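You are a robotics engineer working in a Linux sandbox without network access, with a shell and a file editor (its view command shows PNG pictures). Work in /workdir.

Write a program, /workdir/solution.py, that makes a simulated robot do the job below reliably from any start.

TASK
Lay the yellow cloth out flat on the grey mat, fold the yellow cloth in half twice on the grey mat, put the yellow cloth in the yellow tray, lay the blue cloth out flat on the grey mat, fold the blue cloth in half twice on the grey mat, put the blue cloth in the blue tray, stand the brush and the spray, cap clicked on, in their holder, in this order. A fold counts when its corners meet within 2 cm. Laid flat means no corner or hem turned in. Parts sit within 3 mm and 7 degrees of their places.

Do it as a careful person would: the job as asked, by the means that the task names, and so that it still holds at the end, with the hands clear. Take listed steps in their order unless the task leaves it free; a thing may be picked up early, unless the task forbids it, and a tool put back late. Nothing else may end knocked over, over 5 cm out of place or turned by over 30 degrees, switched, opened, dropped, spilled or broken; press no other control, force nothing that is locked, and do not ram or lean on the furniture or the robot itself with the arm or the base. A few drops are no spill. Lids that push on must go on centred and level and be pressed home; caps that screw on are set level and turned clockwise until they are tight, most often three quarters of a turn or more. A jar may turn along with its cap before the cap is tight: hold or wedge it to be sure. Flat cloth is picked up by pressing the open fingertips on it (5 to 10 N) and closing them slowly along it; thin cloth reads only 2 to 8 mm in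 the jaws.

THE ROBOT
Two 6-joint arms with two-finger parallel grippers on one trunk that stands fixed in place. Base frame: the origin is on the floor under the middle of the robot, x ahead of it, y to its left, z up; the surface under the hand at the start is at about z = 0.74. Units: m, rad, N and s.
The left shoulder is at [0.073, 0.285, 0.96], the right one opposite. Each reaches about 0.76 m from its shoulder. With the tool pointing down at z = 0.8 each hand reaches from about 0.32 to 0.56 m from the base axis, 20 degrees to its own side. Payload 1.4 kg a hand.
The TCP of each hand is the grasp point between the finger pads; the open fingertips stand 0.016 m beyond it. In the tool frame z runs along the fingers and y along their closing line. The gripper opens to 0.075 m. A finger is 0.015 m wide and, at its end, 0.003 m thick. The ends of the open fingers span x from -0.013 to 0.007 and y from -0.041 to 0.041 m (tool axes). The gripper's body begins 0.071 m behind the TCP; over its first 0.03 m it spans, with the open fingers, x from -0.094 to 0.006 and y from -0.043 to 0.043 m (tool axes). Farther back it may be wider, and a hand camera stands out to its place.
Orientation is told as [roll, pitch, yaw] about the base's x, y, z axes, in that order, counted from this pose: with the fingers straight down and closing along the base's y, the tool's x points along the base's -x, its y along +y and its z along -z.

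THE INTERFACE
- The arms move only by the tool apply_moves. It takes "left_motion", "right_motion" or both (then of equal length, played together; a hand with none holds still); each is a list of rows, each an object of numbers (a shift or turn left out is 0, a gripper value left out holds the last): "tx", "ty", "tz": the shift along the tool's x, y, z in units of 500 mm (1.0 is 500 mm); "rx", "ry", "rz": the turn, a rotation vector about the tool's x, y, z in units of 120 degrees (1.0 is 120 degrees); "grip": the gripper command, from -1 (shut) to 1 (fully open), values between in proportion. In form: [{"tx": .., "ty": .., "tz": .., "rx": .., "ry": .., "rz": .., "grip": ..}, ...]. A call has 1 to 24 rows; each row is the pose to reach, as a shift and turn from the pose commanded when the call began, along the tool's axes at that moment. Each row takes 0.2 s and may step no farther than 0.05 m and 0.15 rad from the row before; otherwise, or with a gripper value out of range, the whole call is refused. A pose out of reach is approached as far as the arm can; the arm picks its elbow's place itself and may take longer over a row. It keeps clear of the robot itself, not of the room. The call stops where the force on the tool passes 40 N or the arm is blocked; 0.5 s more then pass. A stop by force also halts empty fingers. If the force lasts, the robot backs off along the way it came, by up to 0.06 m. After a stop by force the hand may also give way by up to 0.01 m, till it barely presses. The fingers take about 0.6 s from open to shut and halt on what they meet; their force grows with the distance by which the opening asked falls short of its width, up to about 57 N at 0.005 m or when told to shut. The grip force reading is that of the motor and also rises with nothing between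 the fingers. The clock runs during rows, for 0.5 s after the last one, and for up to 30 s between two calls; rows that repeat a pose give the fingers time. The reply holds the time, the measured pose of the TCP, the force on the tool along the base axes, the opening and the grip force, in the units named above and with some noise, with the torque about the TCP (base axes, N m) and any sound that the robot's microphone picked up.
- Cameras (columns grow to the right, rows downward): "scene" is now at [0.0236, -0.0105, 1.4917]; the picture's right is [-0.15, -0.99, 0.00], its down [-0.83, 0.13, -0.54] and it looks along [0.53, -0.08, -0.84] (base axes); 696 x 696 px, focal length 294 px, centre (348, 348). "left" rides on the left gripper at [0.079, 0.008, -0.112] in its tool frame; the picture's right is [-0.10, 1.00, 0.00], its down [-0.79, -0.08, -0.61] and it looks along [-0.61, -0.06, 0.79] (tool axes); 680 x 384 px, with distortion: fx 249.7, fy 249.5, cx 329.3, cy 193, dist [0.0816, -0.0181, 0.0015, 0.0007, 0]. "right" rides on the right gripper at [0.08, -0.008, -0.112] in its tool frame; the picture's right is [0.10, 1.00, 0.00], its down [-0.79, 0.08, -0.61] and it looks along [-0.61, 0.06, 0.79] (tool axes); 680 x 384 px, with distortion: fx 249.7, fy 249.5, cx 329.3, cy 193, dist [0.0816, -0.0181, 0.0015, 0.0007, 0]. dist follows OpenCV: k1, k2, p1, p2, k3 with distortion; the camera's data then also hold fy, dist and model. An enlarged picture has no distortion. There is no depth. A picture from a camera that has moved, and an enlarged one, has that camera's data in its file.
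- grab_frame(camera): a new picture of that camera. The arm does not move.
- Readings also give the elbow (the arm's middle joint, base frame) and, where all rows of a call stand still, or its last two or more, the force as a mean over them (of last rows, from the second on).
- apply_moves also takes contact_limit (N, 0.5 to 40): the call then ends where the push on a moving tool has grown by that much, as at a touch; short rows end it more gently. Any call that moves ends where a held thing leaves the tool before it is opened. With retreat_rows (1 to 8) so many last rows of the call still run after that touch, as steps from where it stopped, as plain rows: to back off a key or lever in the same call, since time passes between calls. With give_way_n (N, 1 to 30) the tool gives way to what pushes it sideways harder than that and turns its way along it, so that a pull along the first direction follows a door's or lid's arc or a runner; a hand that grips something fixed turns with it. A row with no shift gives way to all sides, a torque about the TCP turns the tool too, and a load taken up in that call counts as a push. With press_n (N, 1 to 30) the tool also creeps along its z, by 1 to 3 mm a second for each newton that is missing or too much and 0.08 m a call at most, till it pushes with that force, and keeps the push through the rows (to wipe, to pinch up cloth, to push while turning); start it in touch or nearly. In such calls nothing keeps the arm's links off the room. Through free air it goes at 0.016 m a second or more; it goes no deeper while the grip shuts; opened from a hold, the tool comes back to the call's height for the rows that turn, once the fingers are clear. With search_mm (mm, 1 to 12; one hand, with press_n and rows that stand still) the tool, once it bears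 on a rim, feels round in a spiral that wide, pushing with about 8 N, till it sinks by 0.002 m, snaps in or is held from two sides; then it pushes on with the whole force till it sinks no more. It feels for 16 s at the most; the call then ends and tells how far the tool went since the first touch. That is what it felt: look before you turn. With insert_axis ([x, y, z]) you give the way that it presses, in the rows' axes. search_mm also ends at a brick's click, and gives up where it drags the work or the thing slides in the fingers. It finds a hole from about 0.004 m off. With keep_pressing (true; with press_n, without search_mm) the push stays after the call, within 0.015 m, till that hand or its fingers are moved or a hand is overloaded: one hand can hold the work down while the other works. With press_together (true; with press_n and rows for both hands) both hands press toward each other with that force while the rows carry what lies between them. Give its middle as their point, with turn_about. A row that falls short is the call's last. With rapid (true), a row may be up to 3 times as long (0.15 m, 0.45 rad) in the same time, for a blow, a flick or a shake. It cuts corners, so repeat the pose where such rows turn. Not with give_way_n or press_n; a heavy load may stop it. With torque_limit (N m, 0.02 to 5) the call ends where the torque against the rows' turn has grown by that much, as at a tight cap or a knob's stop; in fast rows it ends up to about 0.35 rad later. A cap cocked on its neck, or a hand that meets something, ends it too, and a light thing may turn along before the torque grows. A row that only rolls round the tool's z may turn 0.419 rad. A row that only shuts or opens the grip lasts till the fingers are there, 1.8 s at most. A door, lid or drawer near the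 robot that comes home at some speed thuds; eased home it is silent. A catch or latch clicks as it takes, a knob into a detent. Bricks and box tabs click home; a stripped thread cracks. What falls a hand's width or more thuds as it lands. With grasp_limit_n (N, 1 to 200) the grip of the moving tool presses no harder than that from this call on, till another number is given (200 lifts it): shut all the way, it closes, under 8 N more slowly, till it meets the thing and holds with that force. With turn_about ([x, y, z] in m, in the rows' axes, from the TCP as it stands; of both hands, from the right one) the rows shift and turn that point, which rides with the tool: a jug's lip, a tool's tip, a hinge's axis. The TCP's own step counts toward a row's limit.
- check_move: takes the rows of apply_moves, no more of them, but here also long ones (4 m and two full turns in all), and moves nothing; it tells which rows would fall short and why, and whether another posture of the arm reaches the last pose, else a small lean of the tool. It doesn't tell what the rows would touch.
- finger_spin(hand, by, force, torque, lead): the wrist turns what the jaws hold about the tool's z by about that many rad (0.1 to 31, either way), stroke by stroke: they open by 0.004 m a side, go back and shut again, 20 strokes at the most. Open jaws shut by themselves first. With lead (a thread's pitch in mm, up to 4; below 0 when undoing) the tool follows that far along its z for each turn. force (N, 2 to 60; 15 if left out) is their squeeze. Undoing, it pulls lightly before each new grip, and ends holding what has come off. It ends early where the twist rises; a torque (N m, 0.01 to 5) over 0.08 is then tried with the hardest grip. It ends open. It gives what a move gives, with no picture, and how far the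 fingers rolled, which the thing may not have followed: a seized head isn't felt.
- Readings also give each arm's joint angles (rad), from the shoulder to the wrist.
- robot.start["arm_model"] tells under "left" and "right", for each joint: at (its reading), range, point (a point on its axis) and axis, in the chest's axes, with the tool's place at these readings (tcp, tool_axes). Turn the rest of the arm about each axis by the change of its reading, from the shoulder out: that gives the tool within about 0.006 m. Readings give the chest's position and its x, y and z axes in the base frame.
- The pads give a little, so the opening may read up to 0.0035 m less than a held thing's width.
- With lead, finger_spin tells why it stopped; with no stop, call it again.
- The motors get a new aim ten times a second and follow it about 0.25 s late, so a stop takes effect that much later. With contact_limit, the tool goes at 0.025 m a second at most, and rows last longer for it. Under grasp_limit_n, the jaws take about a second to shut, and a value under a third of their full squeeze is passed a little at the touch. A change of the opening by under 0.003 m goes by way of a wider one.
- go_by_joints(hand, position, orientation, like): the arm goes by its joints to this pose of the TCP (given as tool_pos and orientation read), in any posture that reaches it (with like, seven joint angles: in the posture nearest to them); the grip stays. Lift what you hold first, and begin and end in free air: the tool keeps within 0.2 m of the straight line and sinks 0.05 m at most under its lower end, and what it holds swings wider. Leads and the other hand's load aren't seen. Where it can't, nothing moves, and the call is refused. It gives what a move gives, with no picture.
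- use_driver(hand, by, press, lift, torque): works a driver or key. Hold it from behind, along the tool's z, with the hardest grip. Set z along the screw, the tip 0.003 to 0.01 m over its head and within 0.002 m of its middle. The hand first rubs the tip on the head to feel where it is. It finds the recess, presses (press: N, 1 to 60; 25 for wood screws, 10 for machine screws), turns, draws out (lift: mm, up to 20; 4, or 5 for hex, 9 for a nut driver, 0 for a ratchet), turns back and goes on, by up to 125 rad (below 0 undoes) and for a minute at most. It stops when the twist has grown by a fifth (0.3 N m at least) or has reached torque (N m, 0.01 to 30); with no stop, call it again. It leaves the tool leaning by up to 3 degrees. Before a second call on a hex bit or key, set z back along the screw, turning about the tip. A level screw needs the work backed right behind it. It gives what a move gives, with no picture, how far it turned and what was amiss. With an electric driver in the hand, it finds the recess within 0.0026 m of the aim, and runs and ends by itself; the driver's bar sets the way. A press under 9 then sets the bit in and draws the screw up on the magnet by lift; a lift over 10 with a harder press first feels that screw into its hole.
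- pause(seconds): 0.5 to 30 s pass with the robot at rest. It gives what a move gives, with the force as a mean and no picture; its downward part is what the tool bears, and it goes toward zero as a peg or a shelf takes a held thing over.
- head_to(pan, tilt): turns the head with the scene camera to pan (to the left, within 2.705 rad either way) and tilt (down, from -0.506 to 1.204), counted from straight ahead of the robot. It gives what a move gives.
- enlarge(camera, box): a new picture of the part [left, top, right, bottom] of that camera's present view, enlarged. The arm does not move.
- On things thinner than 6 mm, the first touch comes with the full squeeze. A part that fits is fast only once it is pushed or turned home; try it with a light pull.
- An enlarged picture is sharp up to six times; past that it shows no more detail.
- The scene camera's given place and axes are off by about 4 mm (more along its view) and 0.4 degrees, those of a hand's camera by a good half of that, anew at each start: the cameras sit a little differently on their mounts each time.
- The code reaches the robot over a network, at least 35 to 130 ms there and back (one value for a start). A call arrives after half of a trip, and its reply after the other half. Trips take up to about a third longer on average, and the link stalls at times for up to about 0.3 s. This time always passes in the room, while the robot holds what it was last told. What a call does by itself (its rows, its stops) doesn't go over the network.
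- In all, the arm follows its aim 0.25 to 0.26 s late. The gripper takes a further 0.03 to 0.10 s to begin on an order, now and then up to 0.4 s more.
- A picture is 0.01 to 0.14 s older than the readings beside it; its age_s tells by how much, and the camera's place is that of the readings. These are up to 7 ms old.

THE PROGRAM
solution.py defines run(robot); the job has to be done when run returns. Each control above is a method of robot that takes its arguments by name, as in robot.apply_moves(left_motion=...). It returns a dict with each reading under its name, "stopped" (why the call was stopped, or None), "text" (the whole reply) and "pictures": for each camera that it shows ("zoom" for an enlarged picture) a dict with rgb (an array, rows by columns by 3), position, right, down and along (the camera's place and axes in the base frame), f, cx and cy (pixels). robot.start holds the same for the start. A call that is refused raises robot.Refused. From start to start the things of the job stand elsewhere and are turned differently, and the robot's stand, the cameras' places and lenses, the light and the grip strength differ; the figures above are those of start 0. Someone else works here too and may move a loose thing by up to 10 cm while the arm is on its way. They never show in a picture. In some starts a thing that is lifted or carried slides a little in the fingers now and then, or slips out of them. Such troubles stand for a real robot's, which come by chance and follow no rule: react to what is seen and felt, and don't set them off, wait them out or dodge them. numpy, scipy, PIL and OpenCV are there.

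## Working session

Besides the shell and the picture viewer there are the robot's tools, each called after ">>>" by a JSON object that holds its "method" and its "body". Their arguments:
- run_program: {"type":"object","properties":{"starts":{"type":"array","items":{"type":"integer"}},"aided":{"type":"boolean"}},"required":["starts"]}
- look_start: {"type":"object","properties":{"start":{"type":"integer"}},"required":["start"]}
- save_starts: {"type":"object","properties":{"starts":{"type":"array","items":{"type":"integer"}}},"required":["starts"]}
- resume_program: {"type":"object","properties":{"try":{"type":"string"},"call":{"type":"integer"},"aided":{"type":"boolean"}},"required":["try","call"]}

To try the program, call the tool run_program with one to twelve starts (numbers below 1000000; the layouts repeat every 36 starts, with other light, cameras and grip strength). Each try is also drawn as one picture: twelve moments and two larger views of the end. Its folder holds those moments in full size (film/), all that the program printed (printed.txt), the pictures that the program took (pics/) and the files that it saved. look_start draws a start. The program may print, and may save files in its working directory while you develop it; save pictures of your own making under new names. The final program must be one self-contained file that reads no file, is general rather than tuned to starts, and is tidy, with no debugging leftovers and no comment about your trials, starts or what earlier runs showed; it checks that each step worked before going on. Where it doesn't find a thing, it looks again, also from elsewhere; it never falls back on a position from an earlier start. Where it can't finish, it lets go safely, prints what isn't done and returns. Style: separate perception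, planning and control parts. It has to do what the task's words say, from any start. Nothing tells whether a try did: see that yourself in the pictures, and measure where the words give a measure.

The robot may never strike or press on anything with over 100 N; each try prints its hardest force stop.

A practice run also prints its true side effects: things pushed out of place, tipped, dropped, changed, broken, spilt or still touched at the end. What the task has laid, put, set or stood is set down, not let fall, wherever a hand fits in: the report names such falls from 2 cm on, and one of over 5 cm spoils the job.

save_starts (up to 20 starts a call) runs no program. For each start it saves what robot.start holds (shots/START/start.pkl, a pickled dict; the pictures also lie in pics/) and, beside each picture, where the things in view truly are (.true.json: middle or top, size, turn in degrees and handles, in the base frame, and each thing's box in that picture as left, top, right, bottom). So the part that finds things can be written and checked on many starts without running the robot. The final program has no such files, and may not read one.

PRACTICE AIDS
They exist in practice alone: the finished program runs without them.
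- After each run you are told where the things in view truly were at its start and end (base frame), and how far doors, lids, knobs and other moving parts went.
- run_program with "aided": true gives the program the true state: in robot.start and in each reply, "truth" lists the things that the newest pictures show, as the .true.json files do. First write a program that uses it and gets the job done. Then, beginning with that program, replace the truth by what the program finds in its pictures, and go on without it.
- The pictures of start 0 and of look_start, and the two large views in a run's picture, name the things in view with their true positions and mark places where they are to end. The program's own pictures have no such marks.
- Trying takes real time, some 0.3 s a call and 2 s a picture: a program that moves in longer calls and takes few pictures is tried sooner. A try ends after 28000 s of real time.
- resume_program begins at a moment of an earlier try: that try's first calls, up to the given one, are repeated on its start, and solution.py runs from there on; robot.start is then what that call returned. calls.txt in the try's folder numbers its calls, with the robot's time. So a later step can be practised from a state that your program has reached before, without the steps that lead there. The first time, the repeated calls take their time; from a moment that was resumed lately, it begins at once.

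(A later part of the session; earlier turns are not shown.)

```bash
cd /workdir; cat src/00_head.py src/10_geometry.py src/50_control.py
```

```text
"""Fold two cloths into their trays, then stand the brush and the capped spray in their holder.

Parts: geometry and models, perception, planning, control, and the job itself.
Lengths are in metres, in a frame in which the mat lies level at TABLE.
"""
import itertools
from dataclasses import dataclass

import cv2
import numpy as np
from scipy import ndimage
from scipy.optimize import least_squares
from scipy.spatial.transform import Rotation

HANDS = ("left", "right")
SIDE = {"left": 1.0, "right": -1.0}
TABLE = 0.74
MAT_HALF = 0.17
UP = np.array([0.0, 0.0, 1.0])


class Failed(Exception):
    """A step did not work and has no further remedy."""


# ----------------------------------------------------------------------------
# Geometry and models
# ----------------------------------------------------------------------------

POINTING_DOWN = np.diag([-1.0, 1.0, -1.0])
TIP = np.array([0.0, 0.0, 0.016])
FULL_OPENING = 0.075


def mirrored_balls(*rows):
    """Rows of balls (x, y, z, radius in the tool's axes) from a first to a last, on both sides of the hand."""
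    return np.vstack([np.linspace(*row) * [1, side, 1, 1] for side in (-1, 1) for row in rows])


FINGER_BALLS = mirrored_balls(([0.0, 0.004, 0.01, 0.006], [-0.025, 0.012, -0.06, 0.021], 5))
HAND_BALLS = mirrored_balls(
    ([-0.092, 0.051, -0.088, 0.012], [0.006, 0.071, -0.088, 0.012], 5),  # body
    ([-0.092, 0.017, -0.088, 0.012], [0.006, 0.024, -0.088, 0.012], 3),
    ([0.079, 0.004, -0.112, 0.018], [0.0, 0.0, -0.15, 0.011], 4),  # camera
    ([-0.044, 0.0, -0.12, 0.035], [-0.044, 0.0, -0.145, 0.04], 2))  # barrel


def rot(vector):
    return cv2.Rodrigues(np.asarray(vector, float))[0]


def rot_vector(matrix):
    return Rotation.from_matrix(matrix).as_rotvec()


def unit(vector):
    vector = np.asarray(vector, float)
    return vector / max(np.linalg.norm(vector), 1e-12)


def norm(vector):
    return float(np.linalg.norm(vector))


def heading(vector):
    return float(np.arctan2(vector[1], vector[0]))


def along(angle):
    return np.array([np.cos(angle), np.sin(angle)])


def left_of(vector):
    return np.array([-vector[1], vector[0]])


def wrap(angle, period=2 * np.pi):
    return (angle + period / 2) % period - period / 2


def turned(vector, angle):
    return np.asarray(vector, float) @ rot([0, 0, angle])[:2, :2].T


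def at(xy, height=0.0):
    """The point that lies so high above the table."""
    return np.array([xy[0], xy[1], TABLE + height])


def tool_axes(yaw, lean=0.0):
    """Fingers down, leaning forward along yaw, with a level closing line."""
    return rot([0, 0, yaw]) @ rot([0, -lean, 0]) @ POINTING_DOWN


@dataclass
class Pose:
    p: np.ndarray
    R: np.ndarray

    def moved(self, shift):
        return Pose(self.p + shift, self.R)

    def led(self, lead):
        """This pose shifted and turned by a lead that is given in the base's axes."""
        return Pose(self.p + lead.p, lead.R @ self.R)

    def towards(self, other, share):
        turn = rot_vector(self.R.T @ other.R)
        return Pose(self.p + share * (other.p - self.p), self.R @ rot(share * turn))

    @property
    def tip(self):
        return self.p + self.R @ TIP


def tip_pose(point, axes):
    """The tool pose that has the fingertips at this point."""
    return Pose(np.asarray(point, float) - axes @ TIP, axes)


class Arm:
    """Kinematics of one arm, and the errors between its readings and its true pose."""

    UPPER, FORE, DROP = 0.264, np.array([0.245, 0.0, 0.06]), 0.074
    WRIST_TO_TCP = np.array([0.044, 0.0, 0.1664])
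    LOW = np.array([-2.583, -1.535, 0.66, -1.535, 0.035, -2.059])
    HIGH = np.array([3.019, 2.059, 2.95, 1.535, 3.106, 2.059])

    STIFFNESS = np.array([70.0, 70.0, 70.0, 14.0, 12.0, 10.0])

    def __init__(self, hand):
        self.side = SIDE[hand]
        self.base = np.array([0.06, 0.3 * self.side, 0.96])
        self.errors = np.zeros(18)  # joints, base turn, base shift, camera turn, camera shift

    def chain(self, q):
        """Tool pose and the joints' places for these joint angles."""
        R = rot([0, 0, -self.side * q[0]])
        shoulder = self.base + R @ [0.02, 0, 0]
        R = R @ rot([0, q[1], 0])
        elbow = shoulder + R @ [0, 0, self.UPPER]
        R = R @ rot([0, q[2] - np.pi / 2, 0])
        forearm_end = elbow + R @ self.FORE
        R = R @ rot([0, q[3] - np.pi / 2, 0])
        wrist = forearm_end + R @ [0, 0, -self.DROP]
        R = R @ rot([self.side * (q[4] - np.pi / 2), 0, 0]) @ rot([0, 0, self.side * q[5]]) @ POINTING_DOWN
        return Pose(wrist + R @ self.WRIST_TO_TCP, R), np.array([shoulder, elbow, forearm_end, wrist])

    def joints(self, pose):
        """Joint angles for a pose; the arm is stretched out toward one beyond its length."""
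        wrist = pose.p - pose.R @ self.WRIST_TO_TCP - self.base
        azimuth = heading(wrist)
        M = rot([0, 0, -azimuth]) @ pose.R @ POINTING_DOWN
        pitch, sway, roll = np.arctan2(M[0, 2], M[2, 2]), -np.arcsin(M[1, 2]), np.arctan2(M[1, 0], M[1, 1])
        r = norm(wrist[:2]) - 0.02 + self.DROP * np.sin(pitch)
        z = wrist[2] + self.DROP * np.cos(pitch)
        upper, fore, span = self.UPPER, norm(self.FORE), np.hypot(r, z)
        span = float(np.clip(span, upper - fore + 1e-6, upper + fore - 1e-6))
        q2 = np.pi / 2 - np.arctan2(z, r) - np.arccos((upper ** 2 + span ** 2 - fore ** 2) / (2 * upper * span))
        q3 = np.arccos((span ** 2 - upper ** 2 - fore ** 2) / (2 * upper * fore)) + np.arctan2(self.FORE[2], self.FORE[0])
        return np.array([-self.side * azimuth, q2, q3, pitch - q2 - q3 + np.pi,
                         np.pi / 2 + self.side * sway, self.side * roll])

    def margin(self, pose):
        """How far (rad) the nearest joint is from its end; negative out of reach."""
        q = self.joints(pose) - self.errors[:6]
        return float(min((q - self.LOW).min(), (self.HIGH - q).min()))

    def _offset(self, pose, change):
        """The pose that the arm takes when its joints turn on by so much."""
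        q = self.joints(pose)
        turned = self.chain(q + change)[0]
        return Pose(pose.p + turned.p - self.chain(q)[0].p, turned.R)

    def give(self, pose, force):
        """How far the command must lead the tool for the soft joints to push with this force."""
        q = self.joints(pose)
        here = self.chain(q)[0]
        levers = np.array([self.chain(q + step)[0].p - here.p for step in 1e-5 * np.eye(6)]) / 1e-5
        ahead = self.chain(q + levers @ force / self.STIFFNESS)[0]
        return Pose(ahead.p - here.p, ahead.R @ here.R.T)

    def balls(self, pose, opening=0.04):
        """Middles and radii of balls that stand for the fingers, the hand and the forearm."""
        _, elbow, forearm_end, wrist = self.chain(self.joints(pose))[1]
        arm = [[*wrist, 0.05], [*(wrist + forearm_end) / 2, 0.063], [*forearm_end, 0.062],
               *([*(forearm_end + share * (elbow - forearm_end)), 0.045] for share in (0.2, 0.4, 0.6, 0.8, 1.0))]
        hand = np.vstack([FINGER_BALLS + np.sign(FINGER_BALLS) * [0, opening / 2, 0, 0], HAND_BALLS])
        return np.vstack([np.c_[pose.p + hand[:, :3] @ pose.R.T, hand[:, 3]], arm])

    def true_pose(self, reading, errors=None):
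        errors = self.errors if errors is None else errors
        pose = self._offset(reading, errors[:6])
        turn = rot(errors[6:9])
        return Pose(self.base + errors[9:12] + turn @ (pose.p - self.base), turn @ pose.R)

    def reading_for(self, pose):
        """The reading at which the tool truly has this pose."""
        turn = rot(self.errors[6:9]).T
        pose = Pose(self.base + turn @ (pose.p - self.base - self.errors[9:12]), turn @ pose.R)
        return self._offset(pose, -self.errors[:6])

    def true_camera(self, reading, camera, errors=None):
        """The hand camera's true pose, from the tool's reading and the camera's told pose."""
        errors = self.errors if errors is None else errors
        tool = self.true_pose(reading, errors)
        place = reading.R.T @ (camera.p - reading.p) + errors[15:18]
        return Pose(tool.p + tool.R @ place, tool.R @ rot(errors[12:15]) @ reading.R.T @ camera.R)


def clearance(balls, others):
    return float((np.linalg.norm(balls[:, None, :3] - others[:, :3], axis=-1) - balls[:, 3:] - others[:, 3]).min())


class View:
    """A picture with its camera."""

    def __init__(self, picture):
        self.rgb = np.asarray(picture["rgb"])
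        self.told = Pose(np.array(picture["position"], float),
                         Rotation.from_matrix(np.stack([picture[k] for k in ("right", "down", "along")], 1)).as_matrix())
        self.pose = self.told
        self.focal = np.array([picture["f"], picture.get("fy", picture["f"])], float)
        self.centre = np.array([picture["cx"], picture["cy"]], float)
        self.dist = np.array(picture.get("dist", np.zeros(5)), float)

    def project(self, points, pose=None):
        pose = pose or self.pose
        local = (np.asarray(points, float) - pose.p) @ pose.R
        depth = np.maximum(local[..., 2], 1e-3)
        x, y = local[..., 0] / depth, local[..., 1] / depth
        if self.dist.any():
            k1, k2, p1, p2 = self.dist[:4]
            r2 = np.minimum(x * x + y * y, 3.0)
            gain = 1 + k1 * r2 + k2 * r2 * r2
            x, y = (x * gain + 2 * p1 * x * y + p2 * (r2 + 2 * x * x),
                    y * gain + 2 * p2 * x * y + p1 * (r2 + 2 * y * y))
        return np.stack([x, y], -1) * self.focal + self.centre

    def rays(self, pixels):
        flat = (np.asarray(pixels, float).reshape(-1, 1, 2) - self.centre) / self.focal
        flat = cv2.undistortPoints(flat, np.eye(3), self.dist).reshape(-1, 2)
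        return (np.c_[flat, np.ones(len(flat))] @ self.pose.R.T).reshape(np.shape(pixels)[:-1] + (3,))

    def on_level(self, pixels, height=0.0):
        """Where these pixels' rays meet the level so high above the table."""
        rays = self.rays(pixels)
        return self.pose.p + rays * ((TABLE + height - self.pose.p[2]) / rays[..., 2:])

    def sample(self, image, points):
        pixels = self.project(points).astype(np.float32)
        return cv2.remap(image, pixels[..., 0], pixels[..., 1], cv2.INTER_LINEAR)


class Grid:
    """A raster over the table, seen from above with the far side at the top."""

    def __init__(self, middle, half, step):
        self.step = step
        self.shape = tuple(int(round(2 * h / step)) + 1 for h in np.broadcast_to(half, 2))
        self.origin = np.asarray(middle, float)[:2] + (np.array(self.shape) - 1) / 2 * step

    def place(self, pixels):
        return self.origin - np.asarray(pixels, float)[..., ::-1] * self.step

    def pixel(self, places):
        return ((self.origin - np.asarray(places, float)[..., :2]) / self.step)[..., ::-1]

    def points(self, height=0.0):
        rows, columns = np.indices(self.shape)
        return np.dstack([self.place(np.dstack([columns, rows])), np.full(self.shape, TABLE + height)])

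    def look_up(self, image, places):
        pixels = self.pixel(places)
        return ndimage.map_coordinates(image.astype(np.float32), [pixels[..., 1], pixels[..., 0]], order=1)


# ----------------------------------------------------------------------------
# Control: moves, cameras and touches
# ----------------------------------------------------------------------------

ROW_TIME, MAX_ROWS = 0.2, 24


def grip_value(opening):
    return float(np.clip(2 * opening / FULL_OPENING - 1, -1, 1))


class Motion:
    """Moves the hands between true poses, keeping track of what is commanded."""

    def __init__(self, robot):
        self.robot = robot
        self.reply = robot.start
        self.arms = {hand: Arm(hand) for hand in HANDS}
        self.command = {hand: self.reading(hand) for hand in HANDS}
        self.opening = {hand: FULL_OPENING if self.width(hand) > 0.07 else self.width(hand) for hand in HANDS}

    def call(self, name, **arguments):
        reply = getattr(self.robot, name)(**arguments)
        if "left_tool_pos" in reply:
            self.reply = reply
        return reply

    def reading(self, hand):
        turn = Rotation.from_euler("xyz", self.reply[hand + "_orientation"]).as_matrix()
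        return Pose(np.array(self.reply[hand + "_tool_pos"], float), turn @ POINTING_DOWN)

    def pose(self, hand):
        return self.arms[hand].true_pose(self.reading(hand))

    def width(self, hand):
        return self.reply[hand + "_gripper_width"]

    def force(self, hand):
        return np.array(self.reply[hand + "_force"], float)

    def _rows(self, hand, steps):
        start, rows = self.command[hand], []
        for pose, opening in steps:
            shift = start.R.T @ (pose.p - start.p) / 0.5
            turn = rot_vector(start.R.T @ pose.R) / np.radians(120)
            values = map(float, (*shift, *turn, grip_value(opening)))
            rows.append(dict(zip(("tx", "ty", "tz", "rx", "ry", "rz", "grip"), values)))
        return rows

    def play(self, steps, **options):
        """Run rows of (commanded pose, opening) per hand. Returns why they ended early, or None."""
        count = max(map(len, steps.values()))
        steps = {hand: rows + rows[-1:] * (count - len(rows)) for hand, rows in steps.items()}
        for first in range(0, count, MAX_ROWS):
            part = {hand: rows[first:first + MAX_ROWS] for hand, rows in steps.items()}
            reply = self.call("apply_moves", **{hand + "_motion": self._rows(hand, rows)
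                                                for hand, rows in part.items()}, **options)
            cut = reply["stopped"] or next((key for key in reply if "out of reach" in key), None)
            for hand, rows in part.items():
                self.command[hand], self.opening[hand] = rows[-1]
                if cut or "press_n" in options:
                    self.command[hand] = self.reading(hand)
            if cut:
                return cut
        return None

    def steps(self, ways, speed, openings=None, leads=None):
        """Rows through the true poses in ways, all hands passing theirs together."""
        rows = {hand: [] for hand in ways}
        last = dict(self.command)
        for poses in zip(*ways.values()):
            goal = {hand: self.arms[hand].reading_for(pose) for hand, pose in zip(ways, poses)}
            goal = {hand: pose.led(leads[hand]) if leads else pose for hand, pose in goal.items()}
            count = max(max(norm(goal[hand].p - last[hand].p) / (speed * ROW_TIME),
                            norm(rot_vector(last[hand].R.T @ goal[hand].R)) / 0.14) for hand in ways)
            count = max(1, int(np.ceil(count)))
            for hand in ways:
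                opening = (openings or {}).get(hand, self.opening[hand])
                rows[hand] += [(last[hand].towards(goal[hand], (k + 1) / count), opening) for k in range(count)]
            last.update(goal)
        return rows

    def move(self, ways, speed=0.22, openings=None, leads=None, **options):
        return self.play(self.steps(ways, speed, openings, leads), **options)

    def travel(self, ways, openings=None):
        """Go through these true poses in free air, turning the joints evenly."""
        rows = {hand: [] for hand in ways}
        last = {hand: self.arms[hand].joints(self.command[hand]) for hand in ways}
        for poses in zip(*ways.values()):
            goal = {hand: self.arms[hand].joints(self.arms[hand].reading_for(pose)) for hand, pose in zip(ways, poses)}
            for count in itertools.count(1):
                part = {hand: [self.arms[hand].chain(q)[0] for q in np.linspace(last[hand], goal[hand], count + 1)]
                        for hand in ways}
                if all(norm(b.p - a.p) < 0.06 and norm(rot_vector(a.R.T @ b.R)) < 0.24
                       for way in part.values() for a, b in zip(way, way[1:])):
                    break
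            for hand in ways:
                rows[hand] += [(pose, (openings or {}).get(hand, self.opening[hand])) for pose in part[hand][1:]]
            last = goal
        return self.play({hand: way + way[-1:] for hand, way in rows.items()}, rapid=True)

    def lead(self, hand):
        """How far the command is ahead of the reading."""
        command, reading = self.command[hand], self.reading(hand)
        return Pose(command.p - reading.p, command.R @ reading.R.T)

    def press(self, poses, force):
        """From just above, press down at these true poses. Returns the leads that keep the push."""
        lags = {hand: self.lead(hand) for hand in poses}
        leads = {hand: lags[hand].led(self.arms[hand].give(pose, -force * UP)) for hand, pose in poses.items()}
        touch, push = (self.steps({hand: [pose] for hand, pose in poses.items()}, 0.1, leads=lead)
                       for lead in (lags, leads))
        self.play({hand: touch[hand] + touch[hand][-1:] + push[hand][-1:] for hand in poses})
        return leads

    def settle(self, goals, reach=0.0015, turn=0.006, tries=4):
        """Push the commands on until the hands, which trail them, stand at these true poses."""
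        goals = {hand: self.arms[hand].reading_for(pose) for hand, pose in goals.items()}
        for _ in range(tries):
            steps = {}
            for hand, goal in goals.items():
                now, command = self.reading(hand), self.command[hand]
                shift, twist = goal.p - now.p, rot_vector(goal.R @ now.R.T)
                if norm(shift) > reach or norm(twist) > turn:
                    shift, twist = np.clip(shift, -0.02, 0.02), np.clip(twist, -0.06, 0.06)
                    steps[hand] = [(Pose(command.p + shift, rot(twist) @ command.R), self.opening[hand])]
            if not steps:
                return None
            cut = self.play(steps)
            if cut:
                return cut
        return None

    def grip(self, openings, rows=1, **options):
        """Take the jaws to these openings evenly, with the hands standing still."""
        return self.play({hand: [(self.command[hand], self.opening[hand] + (goal - self.opening[hand]) * (k + 1) / rows)
                                 for k in range(rows)] for hand, goal in openings.items()}, **options)


class Cameras:
    """Takes pictures and gives them their cameras' true poses."""

    def __init__(self, motion):
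        self.motion = motion
        self.correction = Pose(np.zeros(3), np.eye(3))
        self.wide = {}

    def _take(self, camera, name, **arguments):
        reply = self.motion.call(name, camera=camera, **arguments)
        view = View(next(iter(reply["pictures"].values())))
        if camera == "scene":
            view.pose = Pose(view.told.p + self.correction.p, self.correction.R @ view.told.R)
        else:
            view.pose = self.motion.arms[camera].true_camera(self.motion.reading(camera), view.told)
        return view

    def whole(self, camera):
        self.wide[camera] = self._take(camera, "grab_frame")
        return self.wide[camera]

    def enlarged(self, camera, box):
        return self._take(camera, "enlarge", box=[int(round(v)) for v in box])

    def scene(self, places, border=0.0, height=0.0):
        """An enlarged scene picture that holds these places on the table."""
        wide = self.wide["scene"]
        corners = [at(place + border * corner, z) for place in np.atleast_2d(places)
                   for corner in SQUARE for z in (0.0, height)]
        pixels = wide.project(corners)
        size = len(wide.rgb)
        half = float(np.clip(np.ptp(pixels, axis=0).max() / 2, size / 12, size / 2))
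        middle = np.clip((pixels.min(0) + pixels.max(0)) / 2, half, size - half)
        return self.enlarged("scene", [*(middle - half), *(middle + half)])
```

```bash
cd /workdir; cat dev/xlib.py dev/e6.py dev/dbg.py
```

```text
def tipz(m, h):
    p = m.pose(h); return round(((p.tip[2] - TABLE) - 0.005 * abs(p.R[2, 0])) * 1e3, 1)
def state(m, hs):
    return ' | '.join(f"{h[0]} {m.pose(h).tip[:2].round(3)} z={tipz(m,h)} tilt={np.degrees(m.pose(h).R[2,1]):.1f} w={m.width(h)*1e3:.1f} g={m.reply[h+'_gripper_force']:.0f} F={m.force(h).round(0)}" for h in hs) + f" t={m.reply['time_s']} #{_CALLS[0]}"
def ways(lst): return {h: [d[h] for d in lst] for h in lst[0]}
class X:
    def __init__(s, robot):
        s.m = Motion(robot); s.c = Cameras(s.m); s.mat = set_up(s.m, s.c); s.room = Room(s.m.arms, s.mat); DBG(s.mat, NOW(s.m), _os.getcwd())
        s.rng = np.random.default_rng(int(robot.start['pictures']['scene']['f'] * 1e4)); s.strip = {h: [] for h in HANDS}; s.photos = True
    def snap(s, hs, label):
        for h in hs if s.photos else ():
            im = cv2.resize(s.c.enlarged(h, [235, 75, 435, 188]).rgb, (400, 226), interpolation=cv2.INTER_AREA); im = np.clip(im.astype(np.float32) ** 0.8 * 3.3, 0, 255).astype(np.uint8)
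            cv2.putText(im, f'{h[0]} {label} w={s.m.width(h)*1e3:.1f}', (3, 16), 0, 0.55, (255, 0, 255), 2); s.strip[h].append(im)
    def flush(s, name):
        for h in HANDS:
            if s.strip[h]: SAVE(f'strip_{name}_{h[0]}', np.hstack(s.strip[h])); s.strip[h] = []
    def land(s, poses, force):
        m = s.m; up = {h: p.moved(0.009 * UP) for h, p in poses.items()}
        m.move({h: [p.moved(-0.004 * UP)] for h, p in up.items()}, speed=0.15); m.settle(up, reach=0.003, turn=0.008, tries=2)
        L = m.press(poses, force); DBG(' landed', state(m, poses), 'miss', [((m.pose(h).tip - p.tip)[:2] * 1e3).round(1).tolist() for h, p in poses.items()])
        return L
    def approach(s, P):
        ends = {h: p.pose(0.04) for h, p in P.items()}; via = s.room.way_in(ends)
        if via is None or s.m.travel(ways(via + [ends]), openings={h: p.opening for h, p in P.items()}): raise Failed('approach')
    def close(s, P, L, floor, rows=8):
        m = s.m; R = {}
        for h, p in P.items():
            R[h] = [(m.arms[h].reading_for(p.pose(floor, p.opening * max(0, 1 - (k + 1.5) / rows))).led(L[h]).moved(0.001 * (k % 2) * np.r_[along(p.yaw), 0]), p.opening * (1 - (k + 1) / rows)) for k in range(rows)]
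        cut = m.play(R)
        if cut: m.grip(dict.fromkeys(P, 0.0))
        DBG(' closed', bool(cut), state(m, P))
    def pinch(s, P, press=6, floor=0.001, tries=3):
        m = s.m; s.approach(P); todo = dict(P)
        for k in range(tries):
            L = s.land({h: p.pose(floor) for h, p in todo.items()}, press + 4 * k); s.snap(todo, 'landed')
            s.close(todo, L, floor); s.snap(todo, 'closed')
            todo = {h: p for h, p in todo.items() if m.width(h) < 0.0005}
            if not todo: return True
            DBG(' MISSED', list(todo), k)
            m.grip({h: p.opening for h, p in todo.items()}); m.move({h: [p.pose(0.02)] for h, p in todo.items()})
        return False
    def withdraw(s, hs, dz=0.05):
        m = s.m; up = {h: s.room.raised(h, m.pose(h), dz * UP) or m.pose(h).moved(dz * UP) for h in hs}
        m.move(ways([up]), speed=0.15); s.snap(hs, 'up'); via = s.room.way_in(up) or []
        m.travel(ways(via + [{h: parking_pose(h) for h in hs}]))
    def spread(s, S, onward, floor, sweep, press):
        m = s.m; on = np.r_[onward, 0]; back = -0.015 * on
        at0 = {h: p.pose(floor, 0.0).moved(back) for h, p in S.items()}
        m.move({h: [p.moved(0.02 * UP + sweep * on)] for h, p in at0.items()}, speed=0.12); s.snap(S, f'sweep{sweep}')
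        m.move({h: [p.moved(0.008 * UP + 0.6 * sweep * on), p.moved(0.003 * UP)] for h, p in at0.items()}, speed=0.06)
        m.settle({h: p.moved(0.004 * UP) for h, p in at0.items()}, reach=0.005, turn=0.012, tries=1)
        L = m.press(at0, press); DBG(' pressed', state(m, S)); s.snap(S, f'press{press}')
        n = 8; rows = {h: [(m.arms[h].reading_for(p.pose(floor, p.opening * min(1, (k + 2) / n)).moved(back * max(-0.3, 1 - (k + 1) / 4))).led(L[h]), p.opening * (k + 1) / n) for k in range(n)] for h, p in S.items()}
        m.play(rows); DBG(' spread', state(m, S), [p.place.round(3).tolist() for p in S.values()]); s.snap(S, 'spread')
    def carry(s, plan, name, floor=0.001, endfloor=0.001, speed=0.15, sweep=0.02, press=4):
        m = s.m; P = plan.pinches; DBG('carry', name, sweep, press, {h: (p.place.round(3).tolist(), round(np.degrees(p.yaw)), round(float(p.lean), 2)) for h, p in P.items()})
        if s.pinch(P, floor=floor):
            m.move(ways(plan.way), speed=speed); DBG(' carried', state(m, P))
            if plan.spread: s.spread(plan.spread, plan.onward, endfloor, sweep, press)
            else:
                s.snap(P, 'down'); m.grip(dict.fromkeys(P, 0.018)); m.move({h: [m.pose(h).moved([*0.02 * plan.onward, 0.008])] for h in P})
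        else: m.grip(dict.fromkeys(P, 0.04))
        s.withdraw(P); s.flush(name)
    def look(s, colour, tray, name):
        v = s.c.scene(s.mat.middle + [0, 0.02], 0.24); cl = find_cloth(v, colour, tray); q = Quad(cl); SAVE(name, v); SAVE(name, DRAW(cl, q.corners))
        DBG(name, 'area', round(cl.area * 1e4), 'len', (q.lengths * 1e3).round(), 'cgap', (q.corner_gaps * 1e3).round(), 'hgap', (q.hem_gaps * 1e3).round(), [(k.place.round(3).tolist(), round(k.quality, 2)) for k in cl.corners if k.quality > 0.05], NOW(s.m))
        return cl, q
def four(cl):
    best = None
    for q in itertools.combinations(sorted(cl.corners, key=lambda k: k.index), 4):
        p = np.array([k.place for k in q])
        e = np.r_[np.linalg.norm(p - np.roll(p, 1, 0), axis=1) - 0.25, np.linalg.norm(p - np.roll(p, 2, 0), axis=1)[:2] - 0.3536]
        if best is None or norm(e) < best[0]: best = (norm(e), q)
    return best
def run(robot):
    try: go(robot)
    except Exception as e:
        import traceback; DBG(traceback.format_exc())
def quad_corners(cl,q):
    out=[]
    for k,p in enumerate(q.corners):
        near=[c for c in cl.corners if norm(c.place-p)<0.035]; i=int(np.linalg.norm(cl.outline-p,axis=1).argmin())
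        best=max(near,key=lambda c:c.quality,default=None)
        if best is None or best.quality<0.25: best=Corner(cl.outline[i],i,np.array([unit(q.corners[k-1]-p),unit(q.corners[(k+1)%4]-p)]),None,1.57,0.1)
        out.append(best)
    return out
def one(x,place,yaw,**k):
    o=[(2*(p.lean-0.1)**2+abs(p.yaw-azimuth(x.room,h,place))*0.1+norm(place-x.m.arms[h].base[:2]),h,p) for h in HANDS for half,sg in ((0,1),(np.pi,-1)) for p, in leaning_pinches(x.room,h,[place],yaw+half,**{n:(v*sg if n in('anchor','roll') else v) for n,v in k.items()})[:1]]
    return min(o,key=lambda t:t[0])[1:] if o else (None,None)
def remedy(x,cl,q,k,kind):
    m=x.m; d=q.inward(k); i=int(np.argmax(np.where(abs((cl.outline-q.corners[k])@left_of(d))<0.004,-(cl.outline-q.corners[k])@d,-1))); edge=cl.outline[i]; DBG('remedy',kind,edge)
    if kind=='slide':
        h,p=one(x,edge+0.003*d,heading(d)+np.pi/2,opening=0.0)
        if not h: return
        x.approach({h:p}); L=x.land({h:p.pose(0.001)},4); x.snap([h],'landed')
        m.move({h:[p.pose(0.001).moved([*0.04*d,0])]},speed=0.04,leads=L); x.snap([h],'in'); m.move({h:[p.pose(0.001).moved([*-0.01*d,0])]},speed=0.04,leads=L); x.snap([h],'out')
    if kind=='across':
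        h,p=one(x,edge+0.03*d,heading(d))
        if not h: return
        if x.pinch({h:p},tries=1):
            m.move({h:[p.pose(0.05).moved([*0.01*d,0])]}); x.snap([h],'lift'); m.move({h:[p.pose(0.02).moved([*0.0*d,0]),p.pose(0.002).moved([*0.03*d,0])]},speed=0.06); x.snap([h],'down')
            L=m.press({h:p.pose(0.001).moved([*0.03*d,0])},4); m.move({h:[p.pose(0.001)]},speed=0.03,leads=L,openings={h:0.04})
        m.grip({h:0.04}); x.snap([h],'open')
    if kind=='bumps':
        h,p=one(x,edge+0.003*d,heading(d),opening=0.018)
        if not h: return
        x.approach({h:p}); L=x.land({h:p.pose(0.001)},8); x.snap([h],'landed'); m.grip({h:0.04}); x.snap([h],'open')
    if kind=='inboard':
        h,p=one(x,edge+0.045*d,heading(d)+np.pi/2)
        if not h: return
        if x.pinch({h:p},tries=1):
            m.move({h:[p.pose(0.06)]}); x.snap([h],'lift'); m.move({h:[p.pose(0.03).moved([*-0.01*d,0]),p.pose(0.003).moved([*0.04*d,0])]},speed=0.06); x.snap([h],'down')
            L=m.press({h:p.pose(0.001).moved([*0.04*d,0])},4); m.move({h:[p.pose(0.001).moved([*-0.005*d,0])]},speed=0.04,leads=L,openings={h:0.04})
        m.grip({h:0.04}); x.snap([h],'open')
    x.withdraw([h]); x.flush('remedy_'+kind)
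def go(robot):
    x=X(robot); m,c,mat,room=x.m,x.c,x.mat,x.room; rng=x.rng
    var=lambda:dict(sweep=float(rng.choice([0,0.02,0.02])),press=int(rng.choice([3,6])))
    for k in range(3):
        v=c.scene(mat.place([[-0.24,-0.1 if k else 0.08],[0.25,0.47]])); tray=tray if k else find_tray(v,'yellow'); cl=find_cloth(v,'yellow',tray)
        if cl.middle[1]<mat.middle[1]+0.12: break
        A,B=sorted(sorted(cl.corners,key=lambda k:-k.quality)[:2],key=lambda k:k.place[0])
        opts=[(A,a,b) for a,b in ((0.02,-0.09),(0,-0.08),(-0.03,-0.07),(-0.05,-0.05),(-0.07,-0.03))]
        if rng.random()<0.5: opts=[(B,a,b) for a,b in ((0.09,-0.07),(0.06,-0.07),(0.04,-0.06))]+opts
        x.carry(next(p for p in (plan_drag(room,'left',cl,K,[mat.place([a,b])],0.04) for K,a,b in opts) if p),'drag',**var())
    cl,q=x.look('yellow',tray,'dragged')
    cy=np.clip(0,mat.middle[1]-0.025,mat.middle[1]+0.025); targets=[np.array([mat.middle[0]+dx,cy]) for dx in (-0.01,-0.025,-0.04,0.01,0.025)]
    for k in range(4):
        K=quad_corners(cl,q); plans=[]
        for i in range(4):
            a,b=K[i],K[(i+1)%4]; p=plan_hang(room,cl,a,b,targets)
            if p: plans.append((p[0]-3*(a.quality+b.quality),p[1]))
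        if not plans: DBG('no plan'); break
        x.carry(min(plans,key=lambda p:p[0])[1],'hang',speed=0.17,**var()); cl,q=x.look('yellow',tray,'laid')
        for kind in rng.permutation(['slide','across','bumps','inboard']):
            if cl.area<0.059 or q.corner_gaps.max()<0.012: break
            remedy(x,cl,q,int(q.corner_gaps.argmax()),kind); cl,q=x.look('yellow',tray,'after_'+kind)
        if k>=1 and cl.area>0.059: break
    mids=sorted(q.midpoints,key=lambda p:p[1]); on=np.array([1.0,0]); T=np.array([min(mat.middle[0]+0.02,0.46),cy])
    x.carry(plan_fold(room,[mids[0],mids[3]],0.25,T,on,0.014),'fold',speed=0.11); cl,q=x.look('yellow',tray,'fold1')
    for share,kind in zip((0.5,0.2,0.8),rng.permutation(['along15','overedge','v4','v4roll','v5','both'])):
        k=int(q.midpoints[:,0].argmin()); a,b=q.corners[k],q.corners[(k+1)%4]; d=left_of(unit(b-a)); e=a+share*(b-a); e=cl.outline[np.linalg.norm(cl.outline-e,axis=1).argmin()]
        across=heading(d)-np.pi/2
        h,p={'along15':lambda:one(x,e+0.008*d,heading(d),opening=0.05),'overedge':lambda:one(x,e+0.002*d,heading(d)),'v4':lambda:one(x,e+0.013*d,across,anchor=1.0,roll=0.02),
             'v4roll':lambda:one(x,e+0.013*d,across,anchor=1.0,roll=0.08),'v5':lambda:one(x,e+0.013*d,across,roll=0.05),'both':lambda:one(x,e+0.024*d,across,anchor=1.0)}[kind]()
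        DBG('layers',kind,h,p)
        if not h: continue
        if x.pinch({h:p},press=15 if kind=='along15' else 6,floor=0.002,tries=1):
            m.move({h:[p.pose(0.04,0.0).moved([*0.012*d,0])]},speed=0.08); DBG(' lifted',state(m,[h])); x.snap([h],kind); m.move({h:[p.pose(0.006,0.0)]},speed=0.08)
            L=m.press({h:p.pose(0.002,0.0)},3); m.move({h:[p.pose(0.002)]},speed=0.03,leads=L,openings={h:p.opening})
        m.grip({h:p.opening}); x.withdraw([h]); x.flush('layers_'+kind); cl,q=x.look('yellow',tray,'after_'+kind)

import pickle as _pk, time as _time, os as _os
np.set_printoptions(precision=4, suppress=True, linewidth=200)
_T0 = _time.time()
def DBG(*a):
    with open('log.txt', 'a') as f: print(*a, file=f)
_N = [0]
def SAVE(name, obj):
    _N[0] += 1
    if isinstance(obj, np.ndarray):
        cv2.imwrite(f'd{_N[0]:03d}_{name}.jpg', obj[..., ::-1] if obj.ndim == 3 else obj, [1, 92])
    else:
        d = {k: ((v.p, v.R) if isinstance(v, Pose) else v) for k, v in obj.__dict__.items()}
        _pk.dump(d, open(f'd{_N[0]:03d}_{name}.pk', 'wb'))
def LOAD(f):
    v = View.__new__(View); d = _pk.load(open(f, 'rb'))
    v.__dict__.update({k: (Pose(*x) if isinstance(x, tuple) else x) for k, x in d.items()}); return v
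_call = Motion.call
_CALLS = [0]
def _logged(self, name, **k):
    t0 = self.reply['time_s']; r = _call(self, name, **k); _CALLS[0] += 1
    n = len(k.get('left_motion', k.get('right_motion', [])))
    with open('texts.txt', 'a') as f: print(f'#{_CALLS[0]} {name} rows={n} dt={r.get("time_s", t0) - t0:.1f}', ' | '.join(l for l in r['text'].split('\n') if not any(w in l for w in ('elbow', 'chest', 'torque:', 'head pan', 'orientation'))) if name == 'apply_moves' else '', file=f)
    cut = r.get('stopped') or next((key + ' ' + str(r[key]) for key in r if 'out of reach' in key), None)
    extra = [l for l in r['text'].split('\n') if ('sound' in l or 'leant' in l or 'heard' in l)]
    if cut or extra: DBG('   !', _CALLS[0], name, cut, extra)
    if 'truth' in r: self.truth = {**getattr(self, 'truth', {}), **{t['name']: t for t in r['truth']}}
    return r
Motion.call = _logged
def NOW(m): return f"[#{_CALLS[0]} t={m.reply['time_s']} real={_time.time()-_T0:.0f}]"
def DRAW(cloth, marks=(), scale=2):
    im = cv2.resize(cloth.top, None, fx=scale, fy=scale, interpolation=cv2.INTER_CUBIC)
    P = lambda p: tuple(int(v) for v in np.round((cloth.grid.pixel(p) + 0.5) * scale - 0.5))
    for c in cloth.corners:
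        col = (255, 0, 0) if c.quality > 0.3 else (255, 255, 255)
        cv2.circle(im, P(c.place), 4, col, 1)
        cv2.putText(im, f'{c.quality:.2f}', P(c.place + 0.012 * c.inward), 0, 0.5, col, 1)
    for p in marks: cv2.drawMarker(im, P(p), (255, 0, 255), 1, 12, 2)
    cv2.putText(im, f'A={cloth.area*1e4:.0f}', (2, im.shape[0] - 5), 0, 0.6, (0, 255, 0), 1)
    n = max(im.shape[:2] + (330 * scale,)); out = np.zeros((n, n, 3), np.uint8); out[:im.shape[0], :im.shape[1]] = im
    return out
```

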